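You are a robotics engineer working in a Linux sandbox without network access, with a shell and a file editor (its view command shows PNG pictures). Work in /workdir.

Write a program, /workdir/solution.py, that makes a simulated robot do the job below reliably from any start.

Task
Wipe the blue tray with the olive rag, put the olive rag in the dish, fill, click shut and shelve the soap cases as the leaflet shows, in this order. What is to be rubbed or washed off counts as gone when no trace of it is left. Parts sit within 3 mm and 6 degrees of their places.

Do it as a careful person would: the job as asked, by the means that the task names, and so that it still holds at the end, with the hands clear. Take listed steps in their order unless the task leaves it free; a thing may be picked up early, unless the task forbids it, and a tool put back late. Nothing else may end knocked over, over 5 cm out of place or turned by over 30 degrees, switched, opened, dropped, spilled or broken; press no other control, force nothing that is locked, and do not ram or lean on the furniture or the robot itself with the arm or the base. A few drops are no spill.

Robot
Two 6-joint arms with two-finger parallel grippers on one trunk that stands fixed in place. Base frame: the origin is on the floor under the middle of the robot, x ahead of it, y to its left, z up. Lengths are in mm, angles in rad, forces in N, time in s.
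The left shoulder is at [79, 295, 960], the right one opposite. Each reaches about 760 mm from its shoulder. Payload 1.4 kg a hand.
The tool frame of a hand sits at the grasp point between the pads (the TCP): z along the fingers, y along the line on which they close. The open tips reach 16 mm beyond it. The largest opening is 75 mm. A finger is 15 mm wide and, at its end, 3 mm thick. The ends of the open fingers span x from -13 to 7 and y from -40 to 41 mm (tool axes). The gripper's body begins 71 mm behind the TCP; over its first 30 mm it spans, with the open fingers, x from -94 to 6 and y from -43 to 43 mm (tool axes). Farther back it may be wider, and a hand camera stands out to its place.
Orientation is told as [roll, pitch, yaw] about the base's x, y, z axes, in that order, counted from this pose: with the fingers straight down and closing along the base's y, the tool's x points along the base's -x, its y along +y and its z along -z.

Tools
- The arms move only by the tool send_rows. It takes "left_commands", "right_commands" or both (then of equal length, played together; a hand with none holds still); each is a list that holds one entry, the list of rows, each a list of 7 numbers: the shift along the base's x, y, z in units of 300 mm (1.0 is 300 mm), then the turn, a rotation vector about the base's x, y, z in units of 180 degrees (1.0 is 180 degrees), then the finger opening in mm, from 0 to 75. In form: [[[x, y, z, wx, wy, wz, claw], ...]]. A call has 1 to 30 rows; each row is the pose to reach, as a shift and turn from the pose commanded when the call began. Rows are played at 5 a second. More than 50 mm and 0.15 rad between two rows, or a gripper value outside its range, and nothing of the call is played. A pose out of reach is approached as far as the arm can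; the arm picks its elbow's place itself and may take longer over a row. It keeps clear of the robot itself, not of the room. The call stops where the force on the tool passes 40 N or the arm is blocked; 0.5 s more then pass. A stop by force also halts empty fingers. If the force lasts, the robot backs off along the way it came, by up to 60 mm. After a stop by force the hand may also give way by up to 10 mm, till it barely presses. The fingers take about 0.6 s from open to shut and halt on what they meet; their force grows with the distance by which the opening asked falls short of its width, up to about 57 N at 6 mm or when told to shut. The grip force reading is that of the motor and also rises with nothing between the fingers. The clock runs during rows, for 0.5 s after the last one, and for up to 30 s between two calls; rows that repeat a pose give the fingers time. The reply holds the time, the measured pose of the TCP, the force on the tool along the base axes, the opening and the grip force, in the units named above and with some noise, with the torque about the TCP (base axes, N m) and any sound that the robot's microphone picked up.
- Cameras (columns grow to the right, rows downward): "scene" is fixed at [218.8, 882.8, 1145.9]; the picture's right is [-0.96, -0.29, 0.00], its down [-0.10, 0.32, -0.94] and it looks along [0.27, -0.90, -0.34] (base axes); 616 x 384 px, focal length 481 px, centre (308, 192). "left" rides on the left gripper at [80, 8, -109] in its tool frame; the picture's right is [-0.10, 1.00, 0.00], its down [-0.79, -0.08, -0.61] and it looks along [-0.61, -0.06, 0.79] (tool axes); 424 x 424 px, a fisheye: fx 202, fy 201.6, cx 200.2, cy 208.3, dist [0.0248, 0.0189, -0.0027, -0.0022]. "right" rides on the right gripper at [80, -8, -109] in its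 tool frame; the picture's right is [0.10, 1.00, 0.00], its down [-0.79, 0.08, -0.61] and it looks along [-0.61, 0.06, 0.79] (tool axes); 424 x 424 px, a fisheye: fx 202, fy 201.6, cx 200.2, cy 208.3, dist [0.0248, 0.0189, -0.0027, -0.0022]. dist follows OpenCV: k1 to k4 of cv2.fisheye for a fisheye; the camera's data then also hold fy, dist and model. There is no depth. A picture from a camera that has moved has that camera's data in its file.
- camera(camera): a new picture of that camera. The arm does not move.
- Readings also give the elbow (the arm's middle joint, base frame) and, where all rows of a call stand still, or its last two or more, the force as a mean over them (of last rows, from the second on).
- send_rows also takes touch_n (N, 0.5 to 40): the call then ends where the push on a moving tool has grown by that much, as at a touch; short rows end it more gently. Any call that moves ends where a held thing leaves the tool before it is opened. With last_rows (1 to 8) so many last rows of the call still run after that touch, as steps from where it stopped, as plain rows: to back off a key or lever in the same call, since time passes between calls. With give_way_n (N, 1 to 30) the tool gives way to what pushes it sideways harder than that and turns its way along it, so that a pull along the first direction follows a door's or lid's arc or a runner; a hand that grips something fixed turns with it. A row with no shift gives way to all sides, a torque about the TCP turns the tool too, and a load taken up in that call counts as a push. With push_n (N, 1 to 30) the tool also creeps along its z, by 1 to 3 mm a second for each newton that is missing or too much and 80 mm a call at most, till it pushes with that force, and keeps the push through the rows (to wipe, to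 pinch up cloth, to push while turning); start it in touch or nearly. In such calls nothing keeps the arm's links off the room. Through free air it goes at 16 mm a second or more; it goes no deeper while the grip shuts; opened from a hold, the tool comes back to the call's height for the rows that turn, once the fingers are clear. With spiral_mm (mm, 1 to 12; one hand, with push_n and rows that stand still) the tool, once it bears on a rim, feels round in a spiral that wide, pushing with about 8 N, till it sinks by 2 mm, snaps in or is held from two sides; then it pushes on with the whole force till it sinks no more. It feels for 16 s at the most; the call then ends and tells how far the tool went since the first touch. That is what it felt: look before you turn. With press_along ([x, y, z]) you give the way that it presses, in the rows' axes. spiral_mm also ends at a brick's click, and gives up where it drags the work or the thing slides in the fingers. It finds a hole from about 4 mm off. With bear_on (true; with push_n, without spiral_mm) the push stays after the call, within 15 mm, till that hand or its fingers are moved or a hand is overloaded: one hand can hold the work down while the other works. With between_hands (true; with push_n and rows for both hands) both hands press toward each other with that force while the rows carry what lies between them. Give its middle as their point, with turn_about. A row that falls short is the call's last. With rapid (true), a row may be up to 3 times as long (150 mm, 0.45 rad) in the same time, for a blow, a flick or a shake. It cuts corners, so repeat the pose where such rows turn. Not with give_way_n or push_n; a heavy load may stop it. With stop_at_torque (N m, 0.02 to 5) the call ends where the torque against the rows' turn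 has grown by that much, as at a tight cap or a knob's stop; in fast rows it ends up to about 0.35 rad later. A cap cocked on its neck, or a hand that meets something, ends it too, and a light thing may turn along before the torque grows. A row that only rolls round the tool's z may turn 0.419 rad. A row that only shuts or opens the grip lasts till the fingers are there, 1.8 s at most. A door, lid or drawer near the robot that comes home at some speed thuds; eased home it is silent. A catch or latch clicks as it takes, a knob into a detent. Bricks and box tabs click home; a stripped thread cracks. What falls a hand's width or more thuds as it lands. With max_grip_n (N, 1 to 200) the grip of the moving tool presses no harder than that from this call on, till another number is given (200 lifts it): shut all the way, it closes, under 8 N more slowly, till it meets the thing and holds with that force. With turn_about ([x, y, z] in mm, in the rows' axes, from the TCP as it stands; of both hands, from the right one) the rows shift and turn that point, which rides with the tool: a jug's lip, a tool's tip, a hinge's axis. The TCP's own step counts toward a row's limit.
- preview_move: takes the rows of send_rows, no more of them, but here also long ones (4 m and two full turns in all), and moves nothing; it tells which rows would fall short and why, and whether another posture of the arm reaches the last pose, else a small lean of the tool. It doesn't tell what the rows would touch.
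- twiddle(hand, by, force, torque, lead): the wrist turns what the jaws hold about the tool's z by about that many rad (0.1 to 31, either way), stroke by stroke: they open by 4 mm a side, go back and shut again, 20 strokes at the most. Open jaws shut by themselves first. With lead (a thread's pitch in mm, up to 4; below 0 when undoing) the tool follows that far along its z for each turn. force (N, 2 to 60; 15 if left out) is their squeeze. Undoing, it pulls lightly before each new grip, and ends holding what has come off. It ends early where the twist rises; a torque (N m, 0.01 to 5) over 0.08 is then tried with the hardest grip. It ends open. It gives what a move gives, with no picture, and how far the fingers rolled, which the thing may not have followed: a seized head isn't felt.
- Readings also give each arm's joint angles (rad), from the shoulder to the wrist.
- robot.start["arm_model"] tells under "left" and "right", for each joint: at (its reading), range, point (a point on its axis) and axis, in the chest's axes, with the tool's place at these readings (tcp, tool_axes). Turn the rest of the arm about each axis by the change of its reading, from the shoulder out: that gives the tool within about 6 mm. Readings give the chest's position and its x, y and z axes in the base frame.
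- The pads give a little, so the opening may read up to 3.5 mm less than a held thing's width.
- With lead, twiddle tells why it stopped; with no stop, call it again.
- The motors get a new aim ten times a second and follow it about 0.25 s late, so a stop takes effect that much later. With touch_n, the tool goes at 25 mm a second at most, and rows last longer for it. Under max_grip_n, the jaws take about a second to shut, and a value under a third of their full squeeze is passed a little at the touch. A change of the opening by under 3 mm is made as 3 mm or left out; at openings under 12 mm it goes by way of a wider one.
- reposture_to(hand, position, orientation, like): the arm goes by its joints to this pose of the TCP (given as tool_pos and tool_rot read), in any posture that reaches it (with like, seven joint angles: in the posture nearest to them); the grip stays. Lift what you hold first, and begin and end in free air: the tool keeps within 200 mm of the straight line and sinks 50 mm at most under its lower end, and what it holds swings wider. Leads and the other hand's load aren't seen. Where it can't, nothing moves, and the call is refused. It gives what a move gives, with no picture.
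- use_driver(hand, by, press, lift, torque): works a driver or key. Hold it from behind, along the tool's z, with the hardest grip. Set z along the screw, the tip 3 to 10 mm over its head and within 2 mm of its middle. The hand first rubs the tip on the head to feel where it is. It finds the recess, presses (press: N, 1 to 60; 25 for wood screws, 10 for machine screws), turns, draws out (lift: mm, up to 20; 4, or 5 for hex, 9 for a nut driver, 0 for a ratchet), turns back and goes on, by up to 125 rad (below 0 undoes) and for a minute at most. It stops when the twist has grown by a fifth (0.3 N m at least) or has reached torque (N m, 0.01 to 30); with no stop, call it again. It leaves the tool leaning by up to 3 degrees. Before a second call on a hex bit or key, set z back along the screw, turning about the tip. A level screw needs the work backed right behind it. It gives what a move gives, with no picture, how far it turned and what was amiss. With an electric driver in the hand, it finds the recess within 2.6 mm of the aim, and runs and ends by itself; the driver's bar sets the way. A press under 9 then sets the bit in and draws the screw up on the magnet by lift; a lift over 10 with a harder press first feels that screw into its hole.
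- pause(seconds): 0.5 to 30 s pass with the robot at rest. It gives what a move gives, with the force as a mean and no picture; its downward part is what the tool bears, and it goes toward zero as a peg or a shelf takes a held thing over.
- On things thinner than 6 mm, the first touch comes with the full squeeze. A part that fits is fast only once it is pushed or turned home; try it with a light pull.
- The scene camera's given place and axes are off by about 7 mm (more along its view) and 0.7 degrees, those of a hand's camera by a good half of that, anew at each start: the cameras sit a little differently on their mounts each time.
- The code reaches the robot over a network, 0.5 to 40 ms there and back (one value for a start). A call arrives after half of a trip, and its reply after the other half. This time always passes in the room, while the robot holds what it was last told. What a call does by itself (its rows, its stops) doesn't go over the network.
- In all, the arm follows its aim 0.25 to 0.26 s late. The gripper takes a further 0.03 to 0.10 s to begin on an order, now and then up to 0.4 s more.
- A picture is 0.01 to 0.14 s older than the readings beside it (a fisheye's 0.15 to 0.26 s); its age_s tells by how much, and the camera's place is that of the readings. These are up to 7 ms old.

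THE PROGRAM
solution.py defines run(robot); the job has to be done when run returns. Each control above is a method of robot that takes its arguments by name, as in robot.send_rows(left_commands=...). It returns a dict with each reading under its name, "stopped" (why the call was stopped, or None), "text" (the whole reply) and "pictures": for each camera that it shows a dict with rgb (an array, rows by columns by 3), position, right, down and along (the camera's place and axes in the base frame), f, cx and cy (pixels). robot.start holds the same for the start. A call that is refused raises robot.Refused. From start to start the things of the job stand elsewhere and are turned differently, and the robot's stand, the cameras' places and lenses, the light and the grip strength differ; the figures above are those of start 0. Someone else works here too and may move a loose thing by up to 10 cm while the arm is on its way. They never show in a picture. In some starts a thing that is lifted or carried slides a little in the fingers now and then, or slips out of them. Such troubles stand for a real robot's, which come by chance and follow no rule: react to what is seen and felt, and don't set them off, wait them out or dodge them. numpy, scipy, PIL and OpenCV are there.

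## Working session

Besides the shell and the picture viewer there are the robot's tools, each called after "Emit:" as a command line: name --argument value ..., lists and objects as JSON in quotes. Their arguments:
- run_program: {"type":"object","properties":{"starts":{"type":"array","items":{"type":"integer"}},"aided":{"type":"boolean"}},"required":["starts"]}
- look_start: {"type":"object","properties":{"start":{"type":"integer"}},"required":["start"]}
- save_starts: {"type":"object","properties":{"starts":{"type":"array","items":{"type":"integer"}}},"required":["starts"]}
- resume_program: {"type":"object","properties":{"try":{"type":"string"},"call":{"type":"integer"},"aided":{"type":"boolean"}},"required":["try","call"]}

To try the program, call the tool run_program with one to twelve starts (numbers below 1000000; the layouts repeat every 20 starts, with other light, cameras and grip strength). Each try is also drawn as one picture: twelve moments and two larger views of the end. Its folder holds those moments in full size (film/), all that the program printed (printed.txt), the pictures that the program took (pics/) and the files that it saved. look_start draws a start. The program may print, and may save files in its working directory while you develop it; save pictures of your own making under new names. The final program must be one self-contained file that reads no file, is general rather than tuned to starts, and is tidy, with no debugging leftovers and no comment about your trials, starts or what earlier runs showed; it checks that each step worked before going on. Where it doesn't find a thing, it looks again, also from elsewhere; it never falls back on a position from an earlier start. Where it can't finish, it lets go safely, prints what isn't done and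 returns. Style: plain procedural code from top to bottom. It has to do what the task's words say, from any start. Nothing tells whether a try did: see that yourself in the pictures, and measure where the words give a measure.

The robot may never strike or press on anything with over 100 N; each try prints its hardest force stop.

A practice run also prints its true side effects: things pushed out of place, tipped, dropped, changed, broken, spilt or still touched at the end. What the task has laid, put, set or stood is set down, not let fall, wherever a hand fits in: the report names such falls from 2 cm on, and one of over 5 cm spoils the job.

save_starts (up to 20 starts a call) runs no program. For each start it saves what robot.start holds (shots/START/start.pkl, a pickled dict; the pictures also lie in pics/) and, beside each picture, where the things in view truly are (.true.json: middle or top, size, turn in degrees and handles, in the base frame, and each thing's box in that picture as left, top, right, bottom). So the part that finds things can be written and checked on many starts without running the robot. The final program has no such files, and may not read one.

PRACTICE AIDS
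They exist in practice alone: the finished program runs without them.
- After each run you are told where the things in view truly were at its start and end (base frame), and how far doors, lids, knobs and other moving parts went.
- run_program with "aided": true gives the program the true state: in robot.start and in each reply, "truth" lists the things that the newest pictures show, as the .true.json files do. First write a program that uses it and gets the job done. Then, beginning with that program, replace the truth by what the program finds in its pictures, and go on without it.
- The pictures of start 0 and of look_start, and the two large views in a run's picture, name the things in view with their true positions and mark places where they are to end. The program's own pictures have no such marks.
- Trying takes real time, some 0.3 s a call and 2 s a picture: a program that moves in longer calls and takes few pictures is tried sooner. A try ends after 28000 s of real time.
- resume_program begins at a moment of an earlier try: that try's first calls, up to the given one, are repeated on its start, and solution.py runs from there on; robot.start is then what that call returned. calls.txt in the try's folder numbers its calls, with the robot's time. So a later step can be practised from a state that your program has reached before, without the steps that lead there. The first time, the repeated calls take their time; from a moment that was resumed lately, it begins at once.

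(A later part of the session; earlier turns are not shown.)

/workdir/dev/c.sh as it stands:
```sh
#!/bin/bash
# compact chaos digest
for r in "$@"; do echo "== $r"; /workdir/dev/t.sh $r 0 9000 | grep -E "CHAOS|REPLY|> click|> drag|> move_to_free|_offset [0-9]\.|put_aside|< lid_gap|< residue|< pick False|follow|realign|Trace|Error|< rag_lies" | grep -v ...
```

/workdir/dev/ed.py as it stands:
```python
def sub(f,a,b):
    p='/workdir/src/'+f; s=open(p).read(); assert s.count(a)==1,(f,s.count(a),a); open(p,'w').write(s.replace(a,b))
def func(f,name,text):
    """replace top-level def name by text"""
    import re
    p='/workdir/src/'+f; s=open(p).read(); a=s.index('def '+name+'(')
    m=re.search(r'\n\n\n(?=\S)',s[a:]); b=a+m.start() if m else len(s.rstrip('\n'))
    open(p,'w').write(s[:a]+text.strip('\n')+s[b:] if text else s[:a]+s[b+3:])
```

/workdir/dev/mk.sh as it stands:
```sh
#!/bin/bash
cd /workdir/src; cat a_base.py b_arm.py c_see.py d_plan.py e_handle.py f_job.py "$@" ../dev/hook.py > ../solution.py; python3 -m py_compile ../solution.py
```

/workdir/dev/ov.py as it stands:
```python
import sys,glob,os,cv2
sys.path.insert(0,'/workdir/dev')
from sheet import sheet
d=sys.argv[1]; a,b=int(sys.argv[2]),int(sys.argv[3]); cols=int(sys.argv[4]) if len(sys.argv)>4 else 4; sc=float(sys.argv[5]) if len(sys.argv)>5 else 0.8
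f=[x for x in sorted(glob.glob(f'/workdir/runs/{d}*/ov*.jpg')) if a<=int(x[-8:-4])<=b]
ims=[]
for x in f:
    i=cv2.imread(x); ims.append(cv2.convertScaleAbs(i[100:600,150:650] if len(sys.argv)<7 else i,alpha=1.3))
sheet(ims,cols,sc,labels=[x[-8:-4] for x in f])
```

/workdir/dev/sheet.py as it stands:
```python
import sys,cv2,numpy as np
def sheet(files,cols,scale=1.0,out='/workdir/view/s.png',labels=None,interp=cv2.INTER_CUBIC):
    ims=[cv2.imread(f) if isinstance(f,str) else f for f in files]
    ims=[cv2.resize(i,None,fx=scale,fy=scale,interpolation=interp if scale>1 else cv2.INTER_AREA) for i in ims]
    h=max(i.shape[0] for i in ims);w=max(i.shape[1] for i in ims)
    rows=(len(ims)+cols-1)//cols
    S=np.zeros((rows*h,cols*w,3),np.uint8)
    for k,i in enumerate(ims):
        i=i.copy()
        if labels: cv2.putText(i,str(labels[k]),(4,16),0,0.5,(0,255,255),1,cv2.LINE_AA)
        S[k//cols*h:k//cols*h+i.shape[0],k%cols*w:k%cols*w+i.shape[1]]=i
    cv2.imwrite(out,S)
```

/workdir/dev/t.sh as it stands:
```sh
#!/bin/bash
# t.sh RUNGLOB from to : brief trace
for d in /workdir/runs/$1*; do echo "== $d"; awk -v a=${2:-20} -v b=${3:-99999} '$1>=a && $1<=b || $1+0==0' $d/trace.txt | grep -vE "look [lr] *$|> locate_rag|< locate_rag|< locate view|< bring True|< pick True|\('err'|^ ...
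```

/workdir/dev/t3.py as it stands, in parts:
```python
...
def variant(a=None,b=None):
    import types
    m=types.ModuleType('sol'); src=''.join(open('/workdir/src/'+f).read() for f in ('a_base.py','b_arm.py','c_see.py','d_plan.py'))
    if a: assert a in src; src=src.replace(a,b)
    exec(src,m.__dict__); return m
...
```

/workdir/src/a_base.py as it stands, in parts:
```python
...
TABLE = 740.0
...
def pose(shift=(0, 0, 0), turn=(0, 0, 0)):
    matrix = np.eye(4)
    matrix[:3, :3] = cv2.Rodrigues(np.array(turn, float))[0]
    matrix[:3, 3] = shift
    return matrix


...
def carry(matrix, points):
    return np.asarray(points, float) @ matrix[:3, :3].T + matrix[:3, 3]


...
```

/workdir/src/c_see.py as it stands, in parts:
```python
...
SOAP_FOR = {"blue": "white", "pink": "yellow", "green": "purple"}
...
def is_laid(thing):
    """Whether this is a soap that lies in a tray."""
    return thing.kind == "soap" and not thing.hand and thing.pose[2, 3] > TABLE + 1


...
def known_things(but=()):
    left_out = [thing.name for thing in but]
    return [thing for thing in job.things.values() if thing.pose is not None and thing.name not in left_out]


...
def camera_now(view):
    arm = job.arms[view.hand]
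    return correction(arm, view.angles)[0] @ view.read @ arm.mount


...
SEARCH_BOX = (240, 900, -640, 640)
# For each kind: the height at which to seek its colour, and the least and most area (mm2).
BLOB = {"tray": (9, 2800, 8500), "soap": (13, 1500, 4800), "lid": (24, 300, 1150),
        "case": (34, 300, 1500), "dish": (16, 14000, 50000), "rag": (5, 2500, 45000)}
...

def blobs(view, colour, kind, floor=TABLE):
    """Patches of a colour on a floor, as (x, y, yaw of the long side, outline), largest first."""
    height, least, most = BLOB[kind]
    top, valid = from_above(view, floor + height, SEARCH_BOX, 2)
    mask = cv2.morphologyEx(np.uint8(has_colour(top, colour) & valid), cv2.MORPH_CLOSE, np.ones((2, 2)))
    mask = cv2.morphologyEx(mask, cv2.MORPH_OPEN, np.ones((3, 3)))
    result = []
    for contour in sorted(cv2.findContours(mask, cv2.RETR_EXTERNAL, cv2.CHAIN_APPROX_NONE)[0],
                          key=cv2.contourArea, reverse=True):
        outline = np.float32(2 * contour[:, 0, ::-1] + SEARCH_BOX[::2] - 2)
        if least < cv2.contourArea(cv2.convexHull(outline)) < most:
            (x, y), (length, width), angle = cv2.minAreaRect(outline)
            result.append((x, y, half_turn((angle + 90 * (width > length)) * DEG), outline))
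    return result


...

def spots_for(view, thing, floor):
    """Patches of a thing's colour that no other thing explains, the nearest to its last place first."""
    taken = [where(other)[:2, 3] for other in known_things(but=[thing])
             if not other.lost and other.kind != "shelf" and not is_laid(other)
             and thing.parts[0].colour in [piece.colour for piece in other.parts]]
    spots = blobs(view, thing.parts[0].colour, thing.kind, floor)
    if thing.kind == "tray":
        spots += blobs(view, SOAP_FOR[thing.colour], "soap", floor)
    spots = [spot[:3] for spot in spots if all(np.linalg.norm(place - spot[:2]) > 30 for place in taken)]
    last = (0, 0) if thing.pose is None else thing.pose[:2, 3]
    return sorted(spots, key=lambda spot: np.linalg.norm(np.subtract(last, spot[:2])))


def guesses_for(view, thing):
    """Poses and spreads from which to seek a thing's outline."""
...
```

Emit:
run_program --starts '[21,22,24,25]' --aided true

```text
start 21: the program ran to its end; ended at 1340 s after 1101 calls; force stops 0; side effects: none; picture: runs/024_start21/film.png
truly, at the start (base frame, mm): olive rag middle [423.0, 409.0, 745.0], its own corners [[487.0, 488.0, 742.0], [485.0, 340.0, 745.0], [452.0, 333.0, 741.0], [473.0, 476.0, 756.0]], 54% lying open; blue tray middle [454.0, 15.0, 748.0], turned -78.0 degrees; dish top [633.0, 404.0, 744.0], turned -101.0 degrees; white guest soap middle [558.0, -254.0, 750.0], turned -71.0 degrees; pink tray middle [460.0, 157.0, 748.0], turned -95.0 degrees; yellow guest soap middle [634.0, -328.0, 750.0], turned -116.0 degrees; green tray middle [399.0, 266.0, 748.0], turned -93.0 degrees; purple guest soap middle [678.0, -238.0, 750.0], turned -55.0 degrees; patterned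 lid middle [452.0, -78.0, 752.0], turned -79.0 degrees; patterned lid middle [411.0, -198.0, 752.0], turned -100.0 degrees; patterned lid middle [483.0, -358.0, 752.0], turned -99.0 degrees
truly, at the end (base frame, mm): olive rag middle [638.0, 386.0, 755.0], its own corners [[696.0, 454.0, 762.0], [689.0, 324.0, 747.0], [677.0, 315.0, 746.0], [684.0, 443.0, 777.0]], 42% lying open; blue tray middle [596.0, 149.0, 784.0], turned -87.0 degrees; dish top [633.0, 404.0, 744.0], turned -101.0 degrees; pink tray middle [601.0, 44.0, 784.0], turned -87.0 degrees; green tray middle [607.0, -62.0, 784.0], turned -88.0 degrees; patterned lid middle [596.0, 149.0, 798.0], turned 93.0 degrees; patterned lid middle [601.0, 44.0, 798.0], turned -87.0 degrees; patterned lid middle [607.0, -62.0, 798.0], turned -87.0 degrees; enamel dish middle [633.0, 404.0, 754.0], turned -101.0 degrees
The job is done.

start 22: the program ran to its end; ended at 3601 s after 2398 calls; force stops 0; side effects: none; picture: runs/024_start22/film.png
truly, at the start (base frame, mm): olive rag middle [440.0, 357.0, 745.0], its own corners [[508.0, 432.0, 742.0], [497.0, 285.0, 745.0], [464.0, 280.0, 741.0], [493.0, 422.0, 756.0]], 54% lying open; blue tray middle [415.0, -54.0, 748.0], turned -85.0 degrees; dish top [642.0, 324.0, 744.0], turned -75.0 degrees; white guest soap middle [512.0, -326.0, 750.0], turned -62.0 degrees; pink tray middle [432.0, 107.0, 748.0], turned -103.0 degrees; yellow guest soap middle [603.0, -386.0, 750.0], turned -119.0 degrees; green tray middle [394.0, 195.0, 748.0], turned -94.0 degrees; purple guest soap middle [712.0, -242.0, 750.0], turned -111.0 degrees; patterned lid middle [536.0, -226.0, 752.0], turned -107.0 degrees; patterned lid middle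 [412.0, -191.0, 752.0], turned -102.0 degrees; patterned lid middle [401.0, -355.0, 752.0], turned -110.0 degrees
truly, at the end (base frame, mm): olive rag middle [623.0, 319.0, 757.0], its own corners [[704.0, 337.0, 755.0], [652.0, 271.0, 766.0], [656.0, 273.0, 766.0], [676.0, 366.0, 761.0]], 38% lying open; blue tray middle [420.0, -53.0, 748.0], turned -88.0 degrees; dish top [642.0, 324.0, 744.0], turned -75.0 degrees; pink tray middle [400.0, 423.0, 748.0], turned -59.0 degrees; green tray middle [464.0, 48.0, 748.0], turned -30.0 degrees; purple guest soap middle [465.0, 47.0, 753.0], turned -31.0 degrees; patterned lid middle [423.0, -117.0, 752.0], turned -96.0 degrees; patterned lid middle [420.0, -53.0, 762.0], turned -89.0 degrees; patterned lid middle [400.0, 423.0, 762.0], turned -59.0 degrees; enamel dish middle [642.0, 324.0, 754.0], turned -75.0 degrees
Stopped: the green case doesn't click shut. Not done: click the green case shut; shelve the blue case; shelve the pink case; shelve the green case; check the result.

start 24: the program ran to its end; ended at 1489 s after 1301 calls; force stops 0; side effects: none; picture: runs/024_start24/film.png
truly, at the start (base frame, mm): olive rag middle [397.0, 425.0, 745.0], its own corners [[455.0, 508.0, 742.0], [463.0, 360.0, 745.0], [431.0, 352.0, 741.0], [442.0, 496.0, 756.0]], 54% lying open; blue tray middle [459.0, 45.0, 748.0], turned -107.0 degrees; dish top [638.0, 438.0, 744.0], turned -78.0 degrees; white guest soap middle [647.0, -280.0, 750.0], turned -53.0 degrees; pink tray middle [462.0, 163.0, 748.0], turned -93.0 degrees; yellow guest soap middle [475.0, -342.0, 750.0], turned -103.0 degrees; green tray middle [387.0, 310.0, 748.0], turned -78.0 degrees; purple guest soap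 middle [558.0, -207.0, 750.0], turned -51.0 degrees; patterned lid middle [425.0, -85.0, 752.0], turned -62.0 degrees; patterned lid middle [427.0, -182.0, 752.0], turned -82.0 degrees; patterned lid middle [430.0, -266.0, 752.0], turned -93.0 degrees
truly, at the end (base frame, mm): olive rag middle [639.0, 437.0, 752.0], its own corners [[709.0, 493.0, 769.0], [690.0, 363.0, 749.0], [639.0, 363.0, 745.0], [702.0, 482.0, 755.0]], 53% lying open; blue tray middle [588.0, 177.0, 784.0], turned -84.0 degrees; dish top [638.0, 438.0, 744.0], turned -78.0 degrees; pink tray middle [602.0, 73.0, 784.0], turned -84.0 degrees; green tray middle [612.0, -31.0, 784.0], turned -83.0 degrees; patterned lid middle [612.0, -31.0, 798.0], turned -83.0 degrees; patterned lid middle [588.0, 177.0, 798.0], turned -83.0 degrees; patterned lid middle [602.0, 73.0, 798.0], turned -83.0 degrees; enamel dish middle [638.0, 438.0, 754.0], turned -78.0 degrees
The job is done.

start 25: the program ran to its end; ended at 374 s after 248 calls; force stops 0; side effects: none; picture: runs/024_start25/film.png
truly, at the start (base frame, mm): olive rag middle [471.0, 307.0, 745.0], its own corners [[546.0, 374.0, 742.0], [521.0, 228.0, 745.0], [487.0, 227.0, 741.0], [531.0, 365.0, 756.0]], 54% lying open; blue tray middle [468.0, -78.0, 748.0], turned -127.0 degrees; dish top [689.0, 274.0, 744.0], turned -109.0 degrees; white guest soap middle [509.0, -308.0, 750.0], turned -93.0 degrees; pink tray middle [474.0, 30.0, 748.0], turned -87.0 degrees; yellow guest soap middle [582.0, -417.0, 750.0], turned -119.0 degrees; green tray middle [429.0, 175.0, 748.0], turned -69.0 degrees; purple guest soap middle [677.0, -375.0, 750.0], turned -67.0 degrees; patterned lid middle [394.0,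 -182.0, 752.0], turned -116.0 degrees; patterned lid middle [483.0, -399.0, 752.0], turned -91.0 degrees; patterned lid middle [474.0, -480.0, 752.0], turned -98.0 degrees
truly, at the end (base frame, mm): olive rag middle [690.0, 285.0, 758.0], its own corners [[766.0, 249.0, 758.0], [731.0, 258.0, 775.0], [715.0, 265.0, 763.0], [747.0, 319.0, 747.0]], 32% lying open; blue tray middle [469.0, -78.0, 748.0], turned -129.0 degrees; dish top [689.0, 274.0, 744.0], turned -109.0 degrees; white guest soap middle [379.0, -93.0, 759.0], turned 96.0 degrees; pink tray middle [474.0, 30.0, 748.0], turned -87.0 degrees; yellow guest soap middle [582.0, -417.0, 750.0], turned -119.0 degrees; green tray middle [429.0, 175.0, 748.0], turned -69.0 degrees; purple guest soap middle [677.0, -375.0, 750.0], turned -67.0 degrees; patterned lid middle [391.0, -189.0, 752.0], turned -118.0 degrees; patterned lid middle [483.0, -399.0, 752.0], turned -91.0 degrees; patterned lid middle [474.0, -480.0, 752.0], turned -98.0 degrees
Stopped: the white soap can't be found. Not done: fill the blue case; fill the pink case; fill the green case; click the blue case shut; click the pink case shut; click the green case shut; shelve the blue case; shelve the pink case; shelve the green case; check the result.
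```

```bash
cd /workdir; dev/c.sh 024_start22 024_start25; dev/t.sh 024_start25 185 250 | cut -c1-140 | head -50
```

```text
== 024_start22
 93 DROP None ; 149 residue 0; 169 rag_lies_in True; 187 DROP white soap ; 213 DROP white soap ; 267 so 0.46; 347 so 1.24; 363 DROP green tray ; 374 free green tray ; 437 free purple soap ; 437 drag purple soap; 492 so 3.43; 535 so 0.68; 535 click_shut blue; 540 so 0.67; 552 DROP lid 1 ; 563 pick False; 566 so 0.65; 600 lid_gap 1.64; 612 click_shut pink; 617 so 1.78; 634 DROP lid 2 ; 650 so 1.81; 688 lid_gap 1.06; 699 click_shut green; 704 so 0.17; 731 DROP lid 3 ; 759 free lid 3 ; 801 free lid 3 ; 801 drag lid 3; 845 free lid 3 ; 845 drag lid 3; 887 free lid 3 ; 887 drag lid 3; 932 so 0.57; 932 free lid 3 ; 932 drag lid 3; 975 free lid 3 ; 975 drag lid 3;1018 free lid 3 ;1018 drag lid 3;1060 free lid 3 ;1060 drag lid 3;1102 free lid 3 ;1102 drag lid 3;1147 so 0.58;1147 free lid 3 ;1147 drag lid 3;1191 free lid 3 ;1191 drag lid 3;1233 free lid 3 ;1233 drag lid 3;1275 free lid 3 ;1275 drag lid 3;1317 free lid 3 ;1317 drag lid 3;1362 so 0.67;1362 free lid 3 ;1362 drag lid 3;1405 free lid 3 ;1405 drag lid 3;1447 free lid 3 ;1447 drag lid 3;1489 free lid 3 ;1489 drag lid 3;1531 free lid 3 ;1531 drag lid 3;1576 so 0.83;1576 free lid 3 ;1576 drag lid 3;1619 free lid 3 ;1619 drag lid 3;1661 free lid 3 ;1661 drag lid 3;1704 free lid 3 ;1704 drag lid 3;1746 free lid 3 ;1746 drag lid 3;1791 so 0.82;1791 free lid 3 ;1791 drag lid 3;1834 free lid 3 ;1834 drag lid 3;1876 free lid 3 ;1876 drag lid 3;1918 free lid 3 ;1918 drag lid 3;1960 free lid 3 ;1960 drag lid 3;2005 so 0.81;2005 free lid 3 ;2005 drag lid 3;2048 free lid 3 ;2048 drag lid 3;2091 free lid 3 ;2091 drag lid 3;2133 free lid 3 ;2133 drag lid 3;2176 free lid 3 ;2176 drag lid 3;2221 so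 0.76;2221 free lid 3 ;2221 drag lid 3;2264 free lid 3 ;2264 drag lid 3;2307 free lid 3 ;2307 drag lid 3;2350 free lid 3 ;2350 drag lid 3;2393 free lid 3 ;2393 drag lid 3;

== 024_start25
 78 DROP None ; 90 residue 0; 99 rag_lies_in False; 137 rag_lies_in True; 155 DROP white soap ; 171 free white soap ; 177 pick False;

== /workdir/runs/024_start25
 186 look l LOST white soap 
 191 look r LOST white soap 
 194 look r LOST white soap 
 197 look r LOST white soap 
 200 look r LOST white soap 
 203 look r LOST white soap 
 206 look r LOST white soap 
 209 look r LOST white soap 
 212 look r LOST white soap 
 215 look r LOST white soap 
 219 look l LOST white soap 
 222 look l LOST white soap 
 225 look l LOST white soap 
 228 look l LOST white soap 
 231 look l LOST white soap 
 234 look l LOST white soap 
 237 look l LOST white soap 
 240 look l LOST white soap 
 243 look l LOST white soap 
 246 look l LOST white soap 
 246 > clear_hands
 248 cpu 49.063883637
 248 shelf [582.2 -87.6 740. -0. -0. -6.7] 
 248 dish [682.9 269.8 740. -0. -0. 70.8] 
```

```bash
cd /workdir; dev/t.sh 024_start25 155 186 | cut -c1-190; dev/t.sh 024_start22 731 890 | cut -c1-170 | head -70; python3 dev/ov.py 024_start25 160 192 4 0.4 1
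```

```text
== /workdir/runs/024_start25
 155 CHAOS drop soap white soap [ 464.6 -123.7 811.5 -0.4 -0.7 -32.6]
 163 < bring False
 163 > locate white soap
 166 look r LOST white soap JUMP lid 1:[-0.1 -6.8 0. 0. -0. -2.4]
 171 look l white:0.77 lid2:0.66 purpl:0.67 JUMP white soap:[-54.8 -62.2 32.3 -4.1 1.6 2.1]
 171 > move_to_free_spot white soap 
 171 > best_spot white soap 
 171 < best_spot [ 385. -322. 740. 0. 0. -30.] 0.00
 171 > pick white soap [right tilt 10 x -2 cost 0 head -30>-30]
 176 look r LOST white soap 
 177 < pick False
 177 > locate white soap
 180 look r LOST white soap 
 186 look l LOST white soap 
== /workdir/runs/024_start22
 731 CHAOS drop lid lid 3 [ 523.6 -131.4 805.4 -0.4 0.2 15.5]
 739 < bring False
 739 > locate lid 3
 742 look r LOST lid 3 
 748 look l LOST lid 3 
 753 look r LOST lid 3 
 756 look r LOST lid 3 
 759 look r JUMP lid 3:[-75.9 241.2 12.3 -1.1 1.8 30.6]
 759 > move_to_free_spot lid 3 
 759 > best_spot lid 3 
 759 < best_spot [401. 420. 740. 0. 0. 30.] 0.00
 759 > pick lid 3 [left tilt 10 x -2 cost 0 head 47>30]
 774 look l lid3:0.91 LOST pink tray 
 774 > bring lid 3 [left tilt 10 x -2 cost 0 head 47>30] 
 779 look l lid3:0.95 LOST pink tray 
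 782 look l lid3:0.97 LOST pink tray 
 785 look l lid3:0.99 LOST pink tray 
 785 vs goal [ 0.1 -0. 10.3 0. -0.1 -0.2] gap 55.6
 786 > let_go lid 3
 792 look l LOST pink tray,lid 3 
 792 lies at [401.1 420.4 740. 0. 0. 29.8]
 792 > locate lid 3
 795 look l LOST lid 3 JUMP pink tray:[249.1 227.3 -0. -0. 0. -15. ]
 798 look l LOST lid 3 
 801 look l JUMP lid 3:[-214.6 -398.7 29.4 83.8 -14.3 -14. ]
 801 > move_to_free_spot lid 3 
 801 > best_spot lid 3 
 801 < best_spot [ 449. -210. 740. 0. 0. -15.] inf
 801 > drag lid 3
 806 look r LOST lid 3 
 806 > locate lid 3
 810 look r LOST lid 3 
 815 look l LOST lid 3 
 820 look r bluet:0.65 LOST lid 3 
 823 look r bluet:0.70 LOST lid 3 
 826 look r LOST lid 3 
 829 look r LOST lid 3 JUMP blue tray:[ 2.1 4. -0. -0. -0. -7.7]
 832 look r LOST lid 3 
 835 look r LOST lid 3 
 838 look r LOST lid 3 
 842 look l LOST lid 3 
 845 > move_to_free_spot lid 3 
 845 > best_spot lid 3 
 845 < best_spot [ 385. -420. 740. 0. 0. -60.] inf
 845 > drag lid 3
 849 look r bluet:0.65 LOST lid 3 JUMP blue tray:[-0.5 -7.5 0. 0. 0. -3.6]
 849 > locate lid 3
 852 look r LOST lid 3 JUMP blue tray:[-1.2 3.9 -0. 0. 0.1 10.8]
 857 look l LOST lid 3 
 862 look r bluet:0.70 LOST lid 3 
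 865 look r bluet:0.76 LOST lid 3 
 868 look r LOST lid 3 
 871 look r bluet:0.75 LOST lid 3 JUMP blue tray:[ 1.7 4.1 0. -0. 0. -6.9]
 874 look r LOST lid 3 
 877 look r LOST lid 3 
 880 look r LOST lid 3 
 884 look l LOST lid 3 
 887 > move_to_free_spot lid 3 
 887 > best_spot lid 3 
 887 < best_spot [ 385. -420. 740. 0. 0. -60.] inf
 887 > drag lid 3
```

View /workdir/view/s.png

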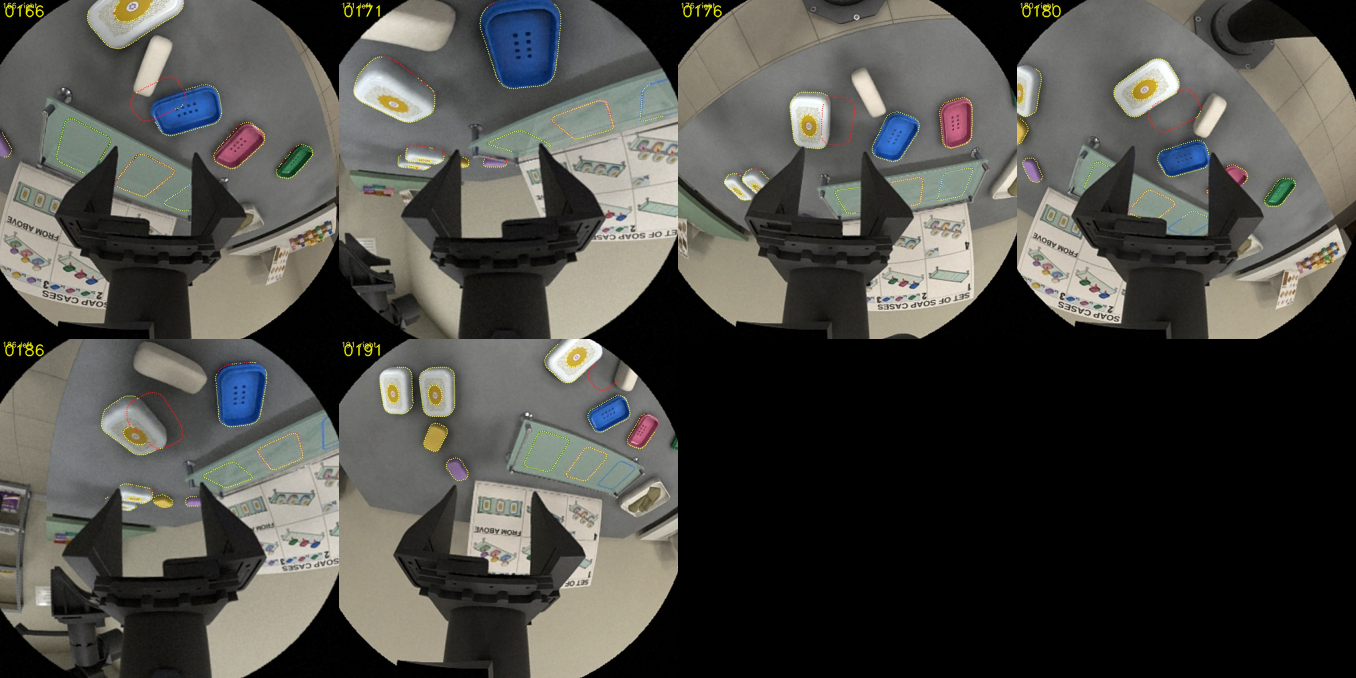

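```bash
cd /workdir/dev; cat why.py; python3 why.py 024_start25 "white soap" 166 176 180 2>&1 | cut -c1-170 | head -50; cd ..; python3 dev/ov.py 024_start22 740 812 4 0.4 1
```

```text
"""why.py RUN thing calls : what find() makes of each guess"""
from st import *
m=rp.load('d_plan.py')
run,name=sys.argv[1:3]; L=log(run); S={s[0]:s for s in states(run)}
_f=m.find
def find(view,thing,least):
    if thing.name==name:
        saved,was=m.snapshot(),thing.pose
        print(' least',round(least,2),'blobs',[(round(b[0]),round(b[1]),round(np.degrees(b[2]))) for b in m.blobs(view,thing.parts[0].colour,thing.kind)])
        for g,sp in m.guesses_for(view,thing):
            m.assume(thing,g,sp,thing.hand); sh=m.fit(view,[thing]).get(name,0)
            print('  ',rp.show(g),'->',rp.show(thing.pose),round(sh,2),m.stands_out(view,thing)); m.restore(saved); thing.pose=was
    return _f(view,thing,least)
m.find=find
for n in sys.argv[3:]:
    print(n); v=restore(m,L,S[int(n)]); m.update(v); print({k:round(x,2) for k,x in v.shares.items() if k==name})
166
 least 0.68 blobs []
   [ 464.6 -123.8  740.     0.     0.   -32.6] -> [ 462.  -134.5  740.     0.     0.   -33.2] 0.19 False
{}
176
 least 0.68 blobs [(469, -501, -9), (385, -196, -29), (466, -416, -3)]
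   [ 384.7 -146.6  772.3   -4.1    1.6  -30.5] -> [ 383.2 -136.4  771.9   -4.     1.7  -29.1] 0.31 False
{}
180
 least 0.68 blobs [(383, -192, -28), (481, -400, -3)]
   [ 384.7 -146.6  772.3   -4.1    1.6  -30.5] -> [ 386.6 -146.6  772.2   -4.     1.8  -28.3] 0.28 False
{}
```

View /workdir/view/s.png

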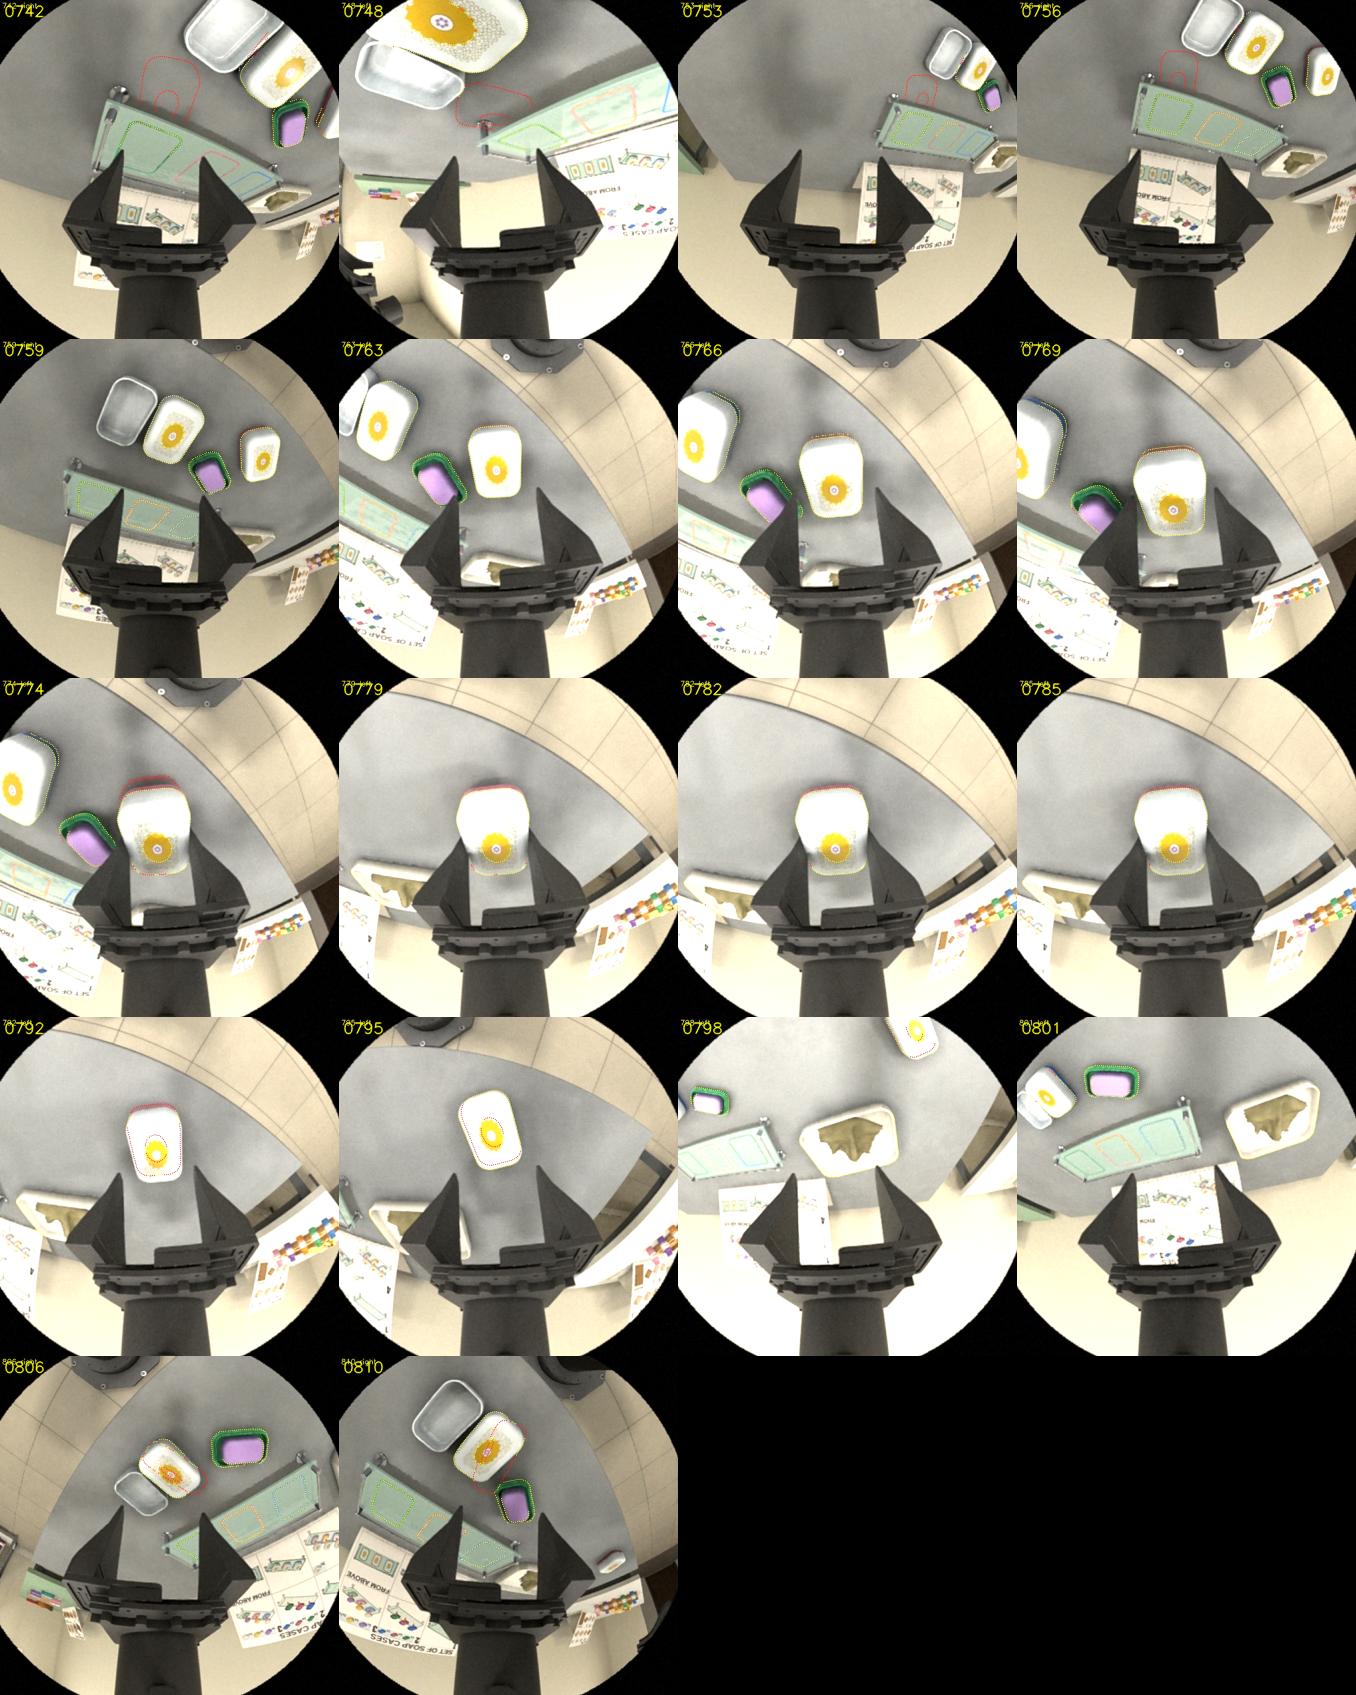

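```bash
cd /workdir; cat > /tmp/e3.py <<'EOF'
import sys; sys.path.insert(0,'dev')
from ed import *
C='c_see.py'
sub(C,'"soap": (13, 1500, 4800)','"soap": (13, 900, 4800)')
sub(C,'''def blobs(view, colour, kind, floor=TABLE):
    """Patches of a colour on a floor, as (x, y, yaw of the long side, outline), largest first."""''',
'''def blobs(view, colour, kind, floor=TABLE, bodies=()):
    """Patches of a colour on a floor, beside these bodies, as (x, y, yaw, outline), largest first."""''')
sub(C,'''    mask = cv2.morphologyEx(mask, cv2.MORPH_OPEN, np.ones((3, 3)))
    result = []''','''    eye = camera_now(view)[:3, 3]
    for corners in bodies:
        shadow = eye + (corners - eye) * (eye[2] - floor - height) / (eye[2] - corners[:, 2:])
        hull = cv2.convexHull(np.int32(np.round((shadow[:, :2] - SEARCH_BOX[::2])[:, ::-1] / 2)))
        cv2.polylines(cv2.fillConvexPoly(mask, hull, 0), [hull], True, 0, 2)
    mask = cv2.morphologyEx(mask, cv2.MORPH_OPEN, np.ones((3, 3)))
    result = []''')
func(C,'spots_for','''
def spots_for(view, thing, floor):
    """Patches of a thing's colour that no other thing explains, the nearest to its last place first."""
    colour = thing.parts[0].colour
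    bodies = [carry(other.pose, piece.points) for other in known_things(but=[thing]) for piece in other.parts
              if piece.colour == colour and not (other.lost or other.hand or other.kind == "shelf" or is_laid(other))]
    spots = blobs(view, colour, thing.kind, floor, bodies if thing.fallen else [])
    if thing.kind == "tray":
        spots += blobs(view, SOAP_FOR[thing.colour], "soap", floor)
    spots = [spot[:3] for spot in spots
             if all(np.linalg.norm(body.mean(axis=0)[:2] - spot[:2]) > 30 for body in bodies)]
    last = (0, 0) if thing.pose is None else thing.pose[:2, 3]
    return sorted(spots, key=lambda spot: np.linalg.norm(np.subtract(last, spot[:2])))
''')
EOF
python3 /tmp/e3.py; cd dev; python3 why.py 024_start25 "white soap" 171 176 180 186 2>&1 | cut -c1-170 | awk '/least|^[0-9]|\{/ || $(NF-1)>0.6' | head -50;  python3 why.py 024_start22 "lid 3" 759 801 2>&1 | cut -c1-170 | awk '/least|^[0-9]|\{/ || $(NF-1)>0.6' | head
```

```text
171
 least 0.68 blobs []
{}
176
 least 0.68 blobs [(469, -501, -9), (385, -196, -29), (466, -416, -3), (379, -98, 6)]
   [375.1 -97.5 748.   90.    0.    6.3] -> [374.1 -88.5 751.7  92.2  -5.1   6.9] 1.0 True
   [375.1 -97.5 748.  -90.    0.    6.3] -> [ 372.9 -105.8  759.4  -92.4   -0.4    5.6] 1.0 True
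   [369.1 -96.8 764.   90.    0.    5.7] -> [371.2 -87.9 771.4  84.4   1.3   5.6] 0.85 True
   [369.1 -96.8 764.  -90.    0.    5.7] -> [ 373.5 -105.2  771.4  -91.1    0.2    5.9] 0.83 True
{'white soap': np.float64(0.97)}
180
 least 0.68 blobs [(383, -192, -28), (481, -400, -3), (374, -89, 5)]
   [371.9 -92.1 748.  -22.9   0.    5.7] -> [ 373.  -102.5  748.6  -38.8   -2.3    5.4] 0.64 True
   [371.9 -92.1 748.  -22.9   0.   28.7] -> [373.8 -99.6 747.3 -38.6   6.   17.1] 0.63 True
   [371.9 -92.1 748.   90.    0.    5.7] -> [371.  -86.7 757.4  89.5  -1.2   5.2] 1.0 True
   [371.9 -92.1 748.  -90.    0.    5.7] -> [ 373.3 -103.4  755.2  -86.3   -2.7    4.8] 1.0 True
   [369.6 -97.8 764.   90.    0.    4.8] -> [370.  -88.3 759.7  89.7   0.7   6.1] 1.0 True
{'white soap': np.float64(1.0)}
186
 least 0.68 blobs [(482, -424, -4), (777, -44, 0)]
{}
759
 least 0.6 blobs [(424, -52, 0), (388, 94, 45)]
{}
801
 least 0.6 blobs [(421, -65, 0)]
{}
```

```bash
cd /workdir; dev/mk.sh ../dev/chaos.py
```

```text
(no output)
```

Emit:
run_program --starts '[25,27,28,29]' --aided true

```text
start 25: the program ran to its end; ended at 1337 s after 1101 calls; force stops 0; side effects: none; picture: runs/025_start25/film.png
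truly, at the start (base frame, mm): olive rag middle [471.0, 307.0, 745.0], its own corners [[546.0, 374.0, 742.0], [521.0, 228.0, 745.0], [487.0, 227.0, 741.0], [531.0, 365.0, 756.0]], 54% lying open; blue tray middle [468.0, -78.0, 748.0], turned -127.0 degrees; dish top [689.0, 274.0, 744.0], turned -109.0 degrees; white guest soap middle [509.0, -308.0, 750.0], turned -93.0 degrees; pink tray middle [474.0, 30.0, 748.0], turned -87.0 degrees; yellow guest soap middle [582.0, -417.0, 750.0], turned -119.0 degrees; green tray middle [429.0, 175.0, 748.0], turned -69.0 degrees; purple guest soap middle [677.0, -375.0, 750.0], turned -67.0 degrees; patterned lid middle [394.0, -182.0, 752.0], turned -116.0 degrees; patterned lid middle [483.0, -399.0, 752.0], turned -91.0 degrees; patterned lid middle [474.0, -480.0, 752.0], turned -98.0 degrees
truly, at the end (base frame, mm): olive rag middle [706.0, 287.0, 751.0], its own corners [[791.0, 321.0, 770.0], [727.0, 200.0, 746.0], [710.0, 212.0, 751.0], [775.0, 322.0, 761.0]], 51% lying open; blue tray middle [599.0, 22.0, 784.0], turned -97.0 degrees; dish top [689.0, 274.0, 744.0], turned -109.0 degrees; pink tray middle [589.0, -83.0, 784.0], turned -96.0 degrees; green tray middle [576.0, -187.0, 784.0], turned -96.0 degrees; patterned lid middle [599.0, 22.0, 798.0], turned -97.0 degrees; patterned lid middle [589.0, -83.0, 798.0], turned -96.0 degrees; patterned lid middle [576.0, -187.0, 798.0], turned -96.0 degrees
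The job is done.

start 27: the program ran to its end; ended at 1130 s after 909 calls; force stops 0; side effects: none; picture: runs/025_start27/film.png
truly, at the start (base frame, mm): olive rag middle [437.0, 338.0, 745.0], its own corners [[507.0, 410.0, 742.0], [491.0, 263.0, 745.0], [458.0, 260.0, 741.0], [492.0, 400.0, 756.0]], 54% lying open; blue tray middle [406.0, -32.0, 748.0], turned -46.0 degrees; dish top [611.0, 286.0, 744.0], turned -100.0 degrees; white guest soap middle [499.0, -278.0, 750.0], turned -102.0 degrees; pink tray middle [491.0, 92.0, 748.0], turned -88.0 degrees; yellow guest soap middle [528.0, -452.0, 750.0], turned -86.0 degrees; green tray middle [403.0, 211.0, 748.0], turned -95.0 degrees; purple guest soap middle [681.0, -257.0, 750.0], turned -112.0 degrees; patterned lid middle [394.0, -171.0, 752.0], turned -79.0 degrees; patterned lid middle [386.0, -260.0, 752.0], turned -91.0 degrees; patterned lid middle [365.0, -362.0, 752.0], turned -85.0 degrees; enamel dish middle [611.0, 286.0, 754.0], turned -100.0 degrees
truly, at the end (base frame, mm): olive rag middle [610.0, 286.0, 754.0], its own corners [[687.0, 334.0, 746.0], [652.0, 228.0, 765.0], [635.0, 231.0, 774.0], [672.0, 336.0, 756.0]], 43% lying open; blue tray middle [585.0, 63.0, 784.0], turned -92.0 degrees; dish top [611.0, 286.0, 744.0], turned -100.0 degrees; pink tray middle [579.0, -44.0, 784.0], turned 87.0 degrees; green tray middle [576.0, -148.0, 784.0], turned -93.0 degrees; patterned lid middle [585.0, 63.0, 798.0], turned -92.0 degrees; patterned lid middle [579.0, -44.0, 798.0], turned -92.0 degrees; patterned lid middle [576.0, -148.0, 798.0], turned -92.0 degrees; enamel dish middle [611.0, 286.0, 754.0], turned -100.0 degrees
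The job is done.

start 28: the program ran to its end; ended at 1371 s after 1170 calls; force stops 0; side effects: none; picture: runs/025_start28/film.png
truly, at the start (base frame, mm): olive rag middle [425.0, 389.0, 745.0], its own corners [[488.0, 467.0, 742.0], [485.0, 319.0, 745.0], [453.0, 312.0, 741.0], [475.0, 455.0, 756.0]], 54% lying open; blue tray middle [452.0, 34.0, 748.0], turned -87.0 degrees; dish top [655.0, 377.0, 744.0], turned -116.0 degrees; white guest soap middle [543.0, -240.0, 750.0], turned -83.0 degrees; pink tray middle [393.0, 115.0, 748.0], turned -72.0 degrees; yellow guest soap middle [505.0, -384.0, 750.0], turned -94.0 degrees; green tray middle [471.0, 252.0, 748.0], turned -121.0 degrees; purple guest soap middle [679.0, -258.0, 750.0], turned -86.0 degrees; patterned lid middle [393.0, -58.0, 752.0], turned -82.0 degrees; patterned lid middle [419.0, -159.0, 752.0], turned -103.0 degrees; patterned lid middle [409.0, -269.0, 752.0], turned -102.0 degrees; enamel dish middle [655.0, 377.0, 754.0], turned -116.0 degrees
truly, at the end (base frame, mm): olive rag middle [679.0, 376.0, 753.0], its own corners [[711.0, 457.0, 745.0], [743.0, 374.0, 769.0], [726.0, 339.0, 745.0], [697.0, 452.0, 751.0]], 45% lying open; blue tray middle [597.0, 127.0, 784.0], turned -88.0 degrees; dish top [655.0, 377.0, 744.0], turned -116.0 degrees; pink tray middle [600.0, 23.0, 784.0], turned -88.0 degrees; green tray middle [605.0, -82.0, 784.0], turned -87.0 degrees; patterned lid middle [597.0, 127.0, 798.0], turned -88.0 degrees; patterned lid middle [600.0, 23.0, 798.0], turned -87.0 degrees; patterned lid middle [605.0, -82.0, 798.0], turned -86.0 degrees; enamel dish middle [655.0, 377.0, 754.0], turned -116.0 degrees
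The job is done.

start 29: the program ran to its end; ended at 496 s after 379 calls; force stops 0; side effects: none; picture: runs/025_start29/film.png
truly, at the start (base frame, mm): olive rag middle [429.0, 370.0, 745.0], its own corners [[499.0, 443.0, 742.0], [485.0, 296.0, 745.0], [452.0, 292.0, 741.0], [484.0, 433.0, 756.0]], 54% lying open; blue tray middle [408.0, -45.0, 748.0], turned -81.0 degrees; dish top [603.0, 334.0, 744.0], turned -93.0 degrees; white guest soap middle [495.0, -240.0, 750.0], turned -99.0 degrees; pink tray middle [365.0, 121.0, 748.0], turned -100.0 degrees; yellow guest soap middle [503.0, -433.0, 750.0], turned -107.0 degrees; green tray middle [390.0, 226.0, 748.0], turned -118.0 degrees; purple guest soap middle [689.0, -239.0, 750.0], turned -69.0 degrees; patterned lid middle [438.0, -146.0, 752.0], turned -88.0 degrees; patterned lid middle [366.0, -238.0, 752.0], turned -102.0 degrees; patterned lid middle [350.0, -355.0, 752.0], turned -97.0 degrees
truly, at the end (base frame, mm): olive rag middle [613.0, 323.0, 754.0], its own corners [[686.0, 379.0, 745.0], [623.0, 260.0, 750.0], [644.0, 255.0, 747.0], [658.0, 387.0, 767.0]], 42% lying open; blue tray middle [411.0, -38.0, 748.0], turned -78.0 degrees; dish top [603.0, 334.0, 744.0], turned -93.0 degrees; white guest soap middle [413.0, -40.0, 753.0], turned -77.0 degrees; pink tray middle [365.0, 121.0, 748.0], turned -100.0 degrees; yellow guest soap middle [364.0, 120.0, 753.0], turned -99.0 degrees; green tray middle [382.0, 29.0, 748.0], turned -75.0 degrees; purple guest soap middle [408.0, -92.0, 750.0], turned -90.0 degrees; patterned lid middle [438.0, -146.0, 752.0], turned -88.0 degrees; patterned lid middle [366.0, -238.0, 752.0], turned -102.0 degrees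; patterned lid middle [350.0, -355.0, 752.0], turned -97.0 degrees; enamel dish middle [603.0, 334.0, 754.0], turned -93.0 degrees
Stopped: no hand gets at the purple soap. Not done: fill the green case; click the blue case shut; click the pink case shut; click the green case shut; shelve the blue case; shelve the pink case; shelve the green case; check the result.
```

```bash
cd /workdir; dev/c.sh 025_start25 025_start27 025_start28 025_start29; for s in 25 27 28; do grep "SHELF seen" runs/025_start$s/trace.txt | tail -3 | cut -c1-150; done; dev/t.sh 025_start29 335 380 | cut -c1-170 | head -20; ls dev; ls shots | tr '\n' ' '
```

```text
== 025_start25
 78 DROP None ; 83 residue 0; 92 rag_lies_in False; 133 rag_lies_in True; 142 pick False; 164 DROP white soap ; 213 so 5.52; 273 so 1.79; 317 so 1.24; 399 so 2.84; 412 DROP purple soap ; 420 pick False; 427 so 2.45; 470 so 0.95; 470 click_shut blue; 475 so 1.85; 490 DROP lid 1 ; 504 so 1.90; 536 lid_gap 1.67; 549 click_shut pink; 554 so 1.29; 572 DROP lid 2 ; 583 free lid 2 ; 600 DROP lid 2 ; 616 so 1.21; 658 lid_gap 5.62; 683 lid_gap 1.21; 695 click_shut green; 700 so 0.99; 760 lid_gap 5.66; 789 lid_gap 1.45; 821 DROP blue tray ; 835 sh 8.76; 901 sh 1.65; 968 sh 0.82; 984 DROP green tray ;1016 DROP green tray ;1083 sh 1.23;1088 rag_lies_in True;1091 sh 1.64;1096 sh 0.83;1099 sh 1.14;

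== 025_start27
 18 realign; 53 DROP None ; 74 DROP None ; 130 residue 0; 149 rag_lies_in True; 166 DROP white soap ; 191 DROP white soap ; 199 pick False; 244 so 0.16; 322 so 1.18; 334 DROP green tray ; 342 pick False; 421 so 1.83; 421 click_shut blue; 424 so 0.13; 459 lid_gap 2.03; 471 click_shut pink; 476 so 1.44; 494 DROP lid 3 ; 510 so 1.35; 554 lid_gap 1.31; 566 click_shut green; 603 so 1.40; 644 lid_gap 2.11; 674 DROP blue tray ; 701 DROP blue tray ; 712 pick False; 769 sh 0.71; 789 DROP pink tray ; 806 realign; 846 realign; 846 sh 1.60; 890 sh 0.88; 895 rag_lies_in True; 898 realign; 898 sh 0.70; 903 sh 1.50; 907 sh 0.85;

== 025_start28
 53 DROP None ; 101 DROP None ; 104  None ['right hand out of reach, approached as far as t; 113 residue 0; 122 rag_lies_in False; 161 rag_lies_in True; 238 so 4.14; 302 so 0.26; 308 pick False; 364 so 1.55; 376 DROP green tray ; 387 pick False; 551 free purple soap ; 554  None ["left hand out of reach, approached as far as th; 558  None ["left hand out of reach, approached as far as th; 559 pick False; 575 free purple soap ; 575 drag purple soap; 590 free purple soap ; 596  None ["left hand out of reach, approached as far as th; 597 pick False; 610  None ['heard: thud'] [-1.2, -1.5, -1.2] [-3.2, 0.0, -0; 615 free purple soap ; 615 drag purple soap; 682 so 1.79; 682 click_shut blue; 687 so 0.31; 725 lid_gap 1.75; 736 click_shut pink; 739 so 1.45; 815 lid_gap 1.47; 825 click_shut green; 828 so 1.65; 852 DROP lid 3 ; 866 so 1.58; 888 DROP lid 3 ; 902 so 1.51; 965 lid_gap 1.40;1022 sh 0.36;1038 DROP pink tray ;1098 sh 1.35;1151 sh 1.57;1156 rag_lies_in True;1159 sh 0.38;1162 sh 1.30;1167 sh 1.61;

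== 025_start29
 72 DROP None ; 129 residue 0; 148 rag_lies_in True; 162 DROP white soap ; 164  (right hand): the held thing left the tool; the comman; 171 pick False; 211 so 2.67; 252 so 1.14; 292 so 0.71; 304 DROP green tray ; 312 pick False; 366 DROP purple soap ; 377 free purple soap ; 377 drag purple soap;

1091    SHELF seen [-1.6  0.2 -0.3] true ([599.0, 22.0, 784.0], -97.0)
1096    SHELF seen [-0.6 -0.6  0.3] true ([589.0, -83.0, 784.0], -96.0)
1099    SHELF seen [-1.  -0.5 -0. ] true ([576.0, -187.0, 784.0], -96.0)
 898    SHELF seen [-0.3  0.6  0.4] true ([585.0, 63.0, 784.0], -92.0)
 903    SHELF seen [-1.  -1.1  0.2] true ([579.0, -44.0, 784.0], 87.0)
 907    SHELF seen [ 0.8 -0.2  0.1] true ([576.0, -148.0, 784.0], -93.0)
1159    SHELF seen [-0.3 -0.2 -0.4] true ([597.0, 127.0, 784.0], -88.0)
1162    SHELF seen [-1.1  0.7 -0.2] true ([600.0, 23.0, 784.0], -88.0)
1167    SHELF seen [-1.4  0.8  0.8] true ([605.0, -82.0, 784.0], -87.0)
== /workdir/runs/025_start29
 340 vs goal [ 0.9 -2.8 7.5 -0.2 -0.4 -0.1] gap 55.6
 341 > let_go green tray
 347 lies at [384.4 27.1 740. 0. 0. 14.6]
 347 > pick purple soap [right tilt 40 x -6 cost 30 head 20>15]
 364 > bring purple soap [right tilt 40 x -6 cost 30 head 20>15] green tray
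 366 CHAOS drop soap purple soap [498.7 -82. 806. -0.1 1.6 16.4]
 374 < bring False
 374 > locate purple soap
 377 look r green:0.64 JUMP blue tray:[-3. 6.8 -0. -0. -0. -1. ] purple soap:[-92.8 10.6 -0. 0. 0. -15.7]
 377 > soap_offset green tray
 377 < soap_offset inf
 377 TRUE soap in tray [ -5.1 -123.7] 750.0 -15.0 seen [ -6.2 -124.9]
 377 > stage green tray
 377 > best_spot green tray 
 377 < best_spot [ 497. -294. 740. 0. 0. 45.] 84.04
 377 > move_to_free_spot purple soap 
 377 > best_spot purple soap 
 377 < best_spot [ 465. -308. 740. 0. 0. 45.] inf
 377 > drag purple soap
ba.py
ba2.py
ba3.py
bias.py
c.sh
cal.sh
chaos.py
cmp.py
collect.py
dig.py
ed.py
err.py
errdata.pkl
explib.py
fing.pkl
fing.py
floors.py
fr.py
fr2.py
fr3.py
fr4.py
fric.py
geo.py
hook.py
kin.py
lay.py
ldb.py
mk.sh
o1
o2
ov.py
pics.py
ps.pkl
replay.py
res.py
rows.py
rp.py
shapefit.py
shb.py
sheet.py
shelf1.py
shelf2.py
spb.py
st.py
stiff.py
surv.py
surv2.py
t.sh
t1.py
t2.py
t3.py
t4.py
t5.py
t6.py
t7.py
util.py
vis.py
why.py
x1.py
x2.py
x3.py
zoom.py
0 1 10 11 12 13 14 15 16 17 18 19 2 3 4 5 6 7 8 9 
```

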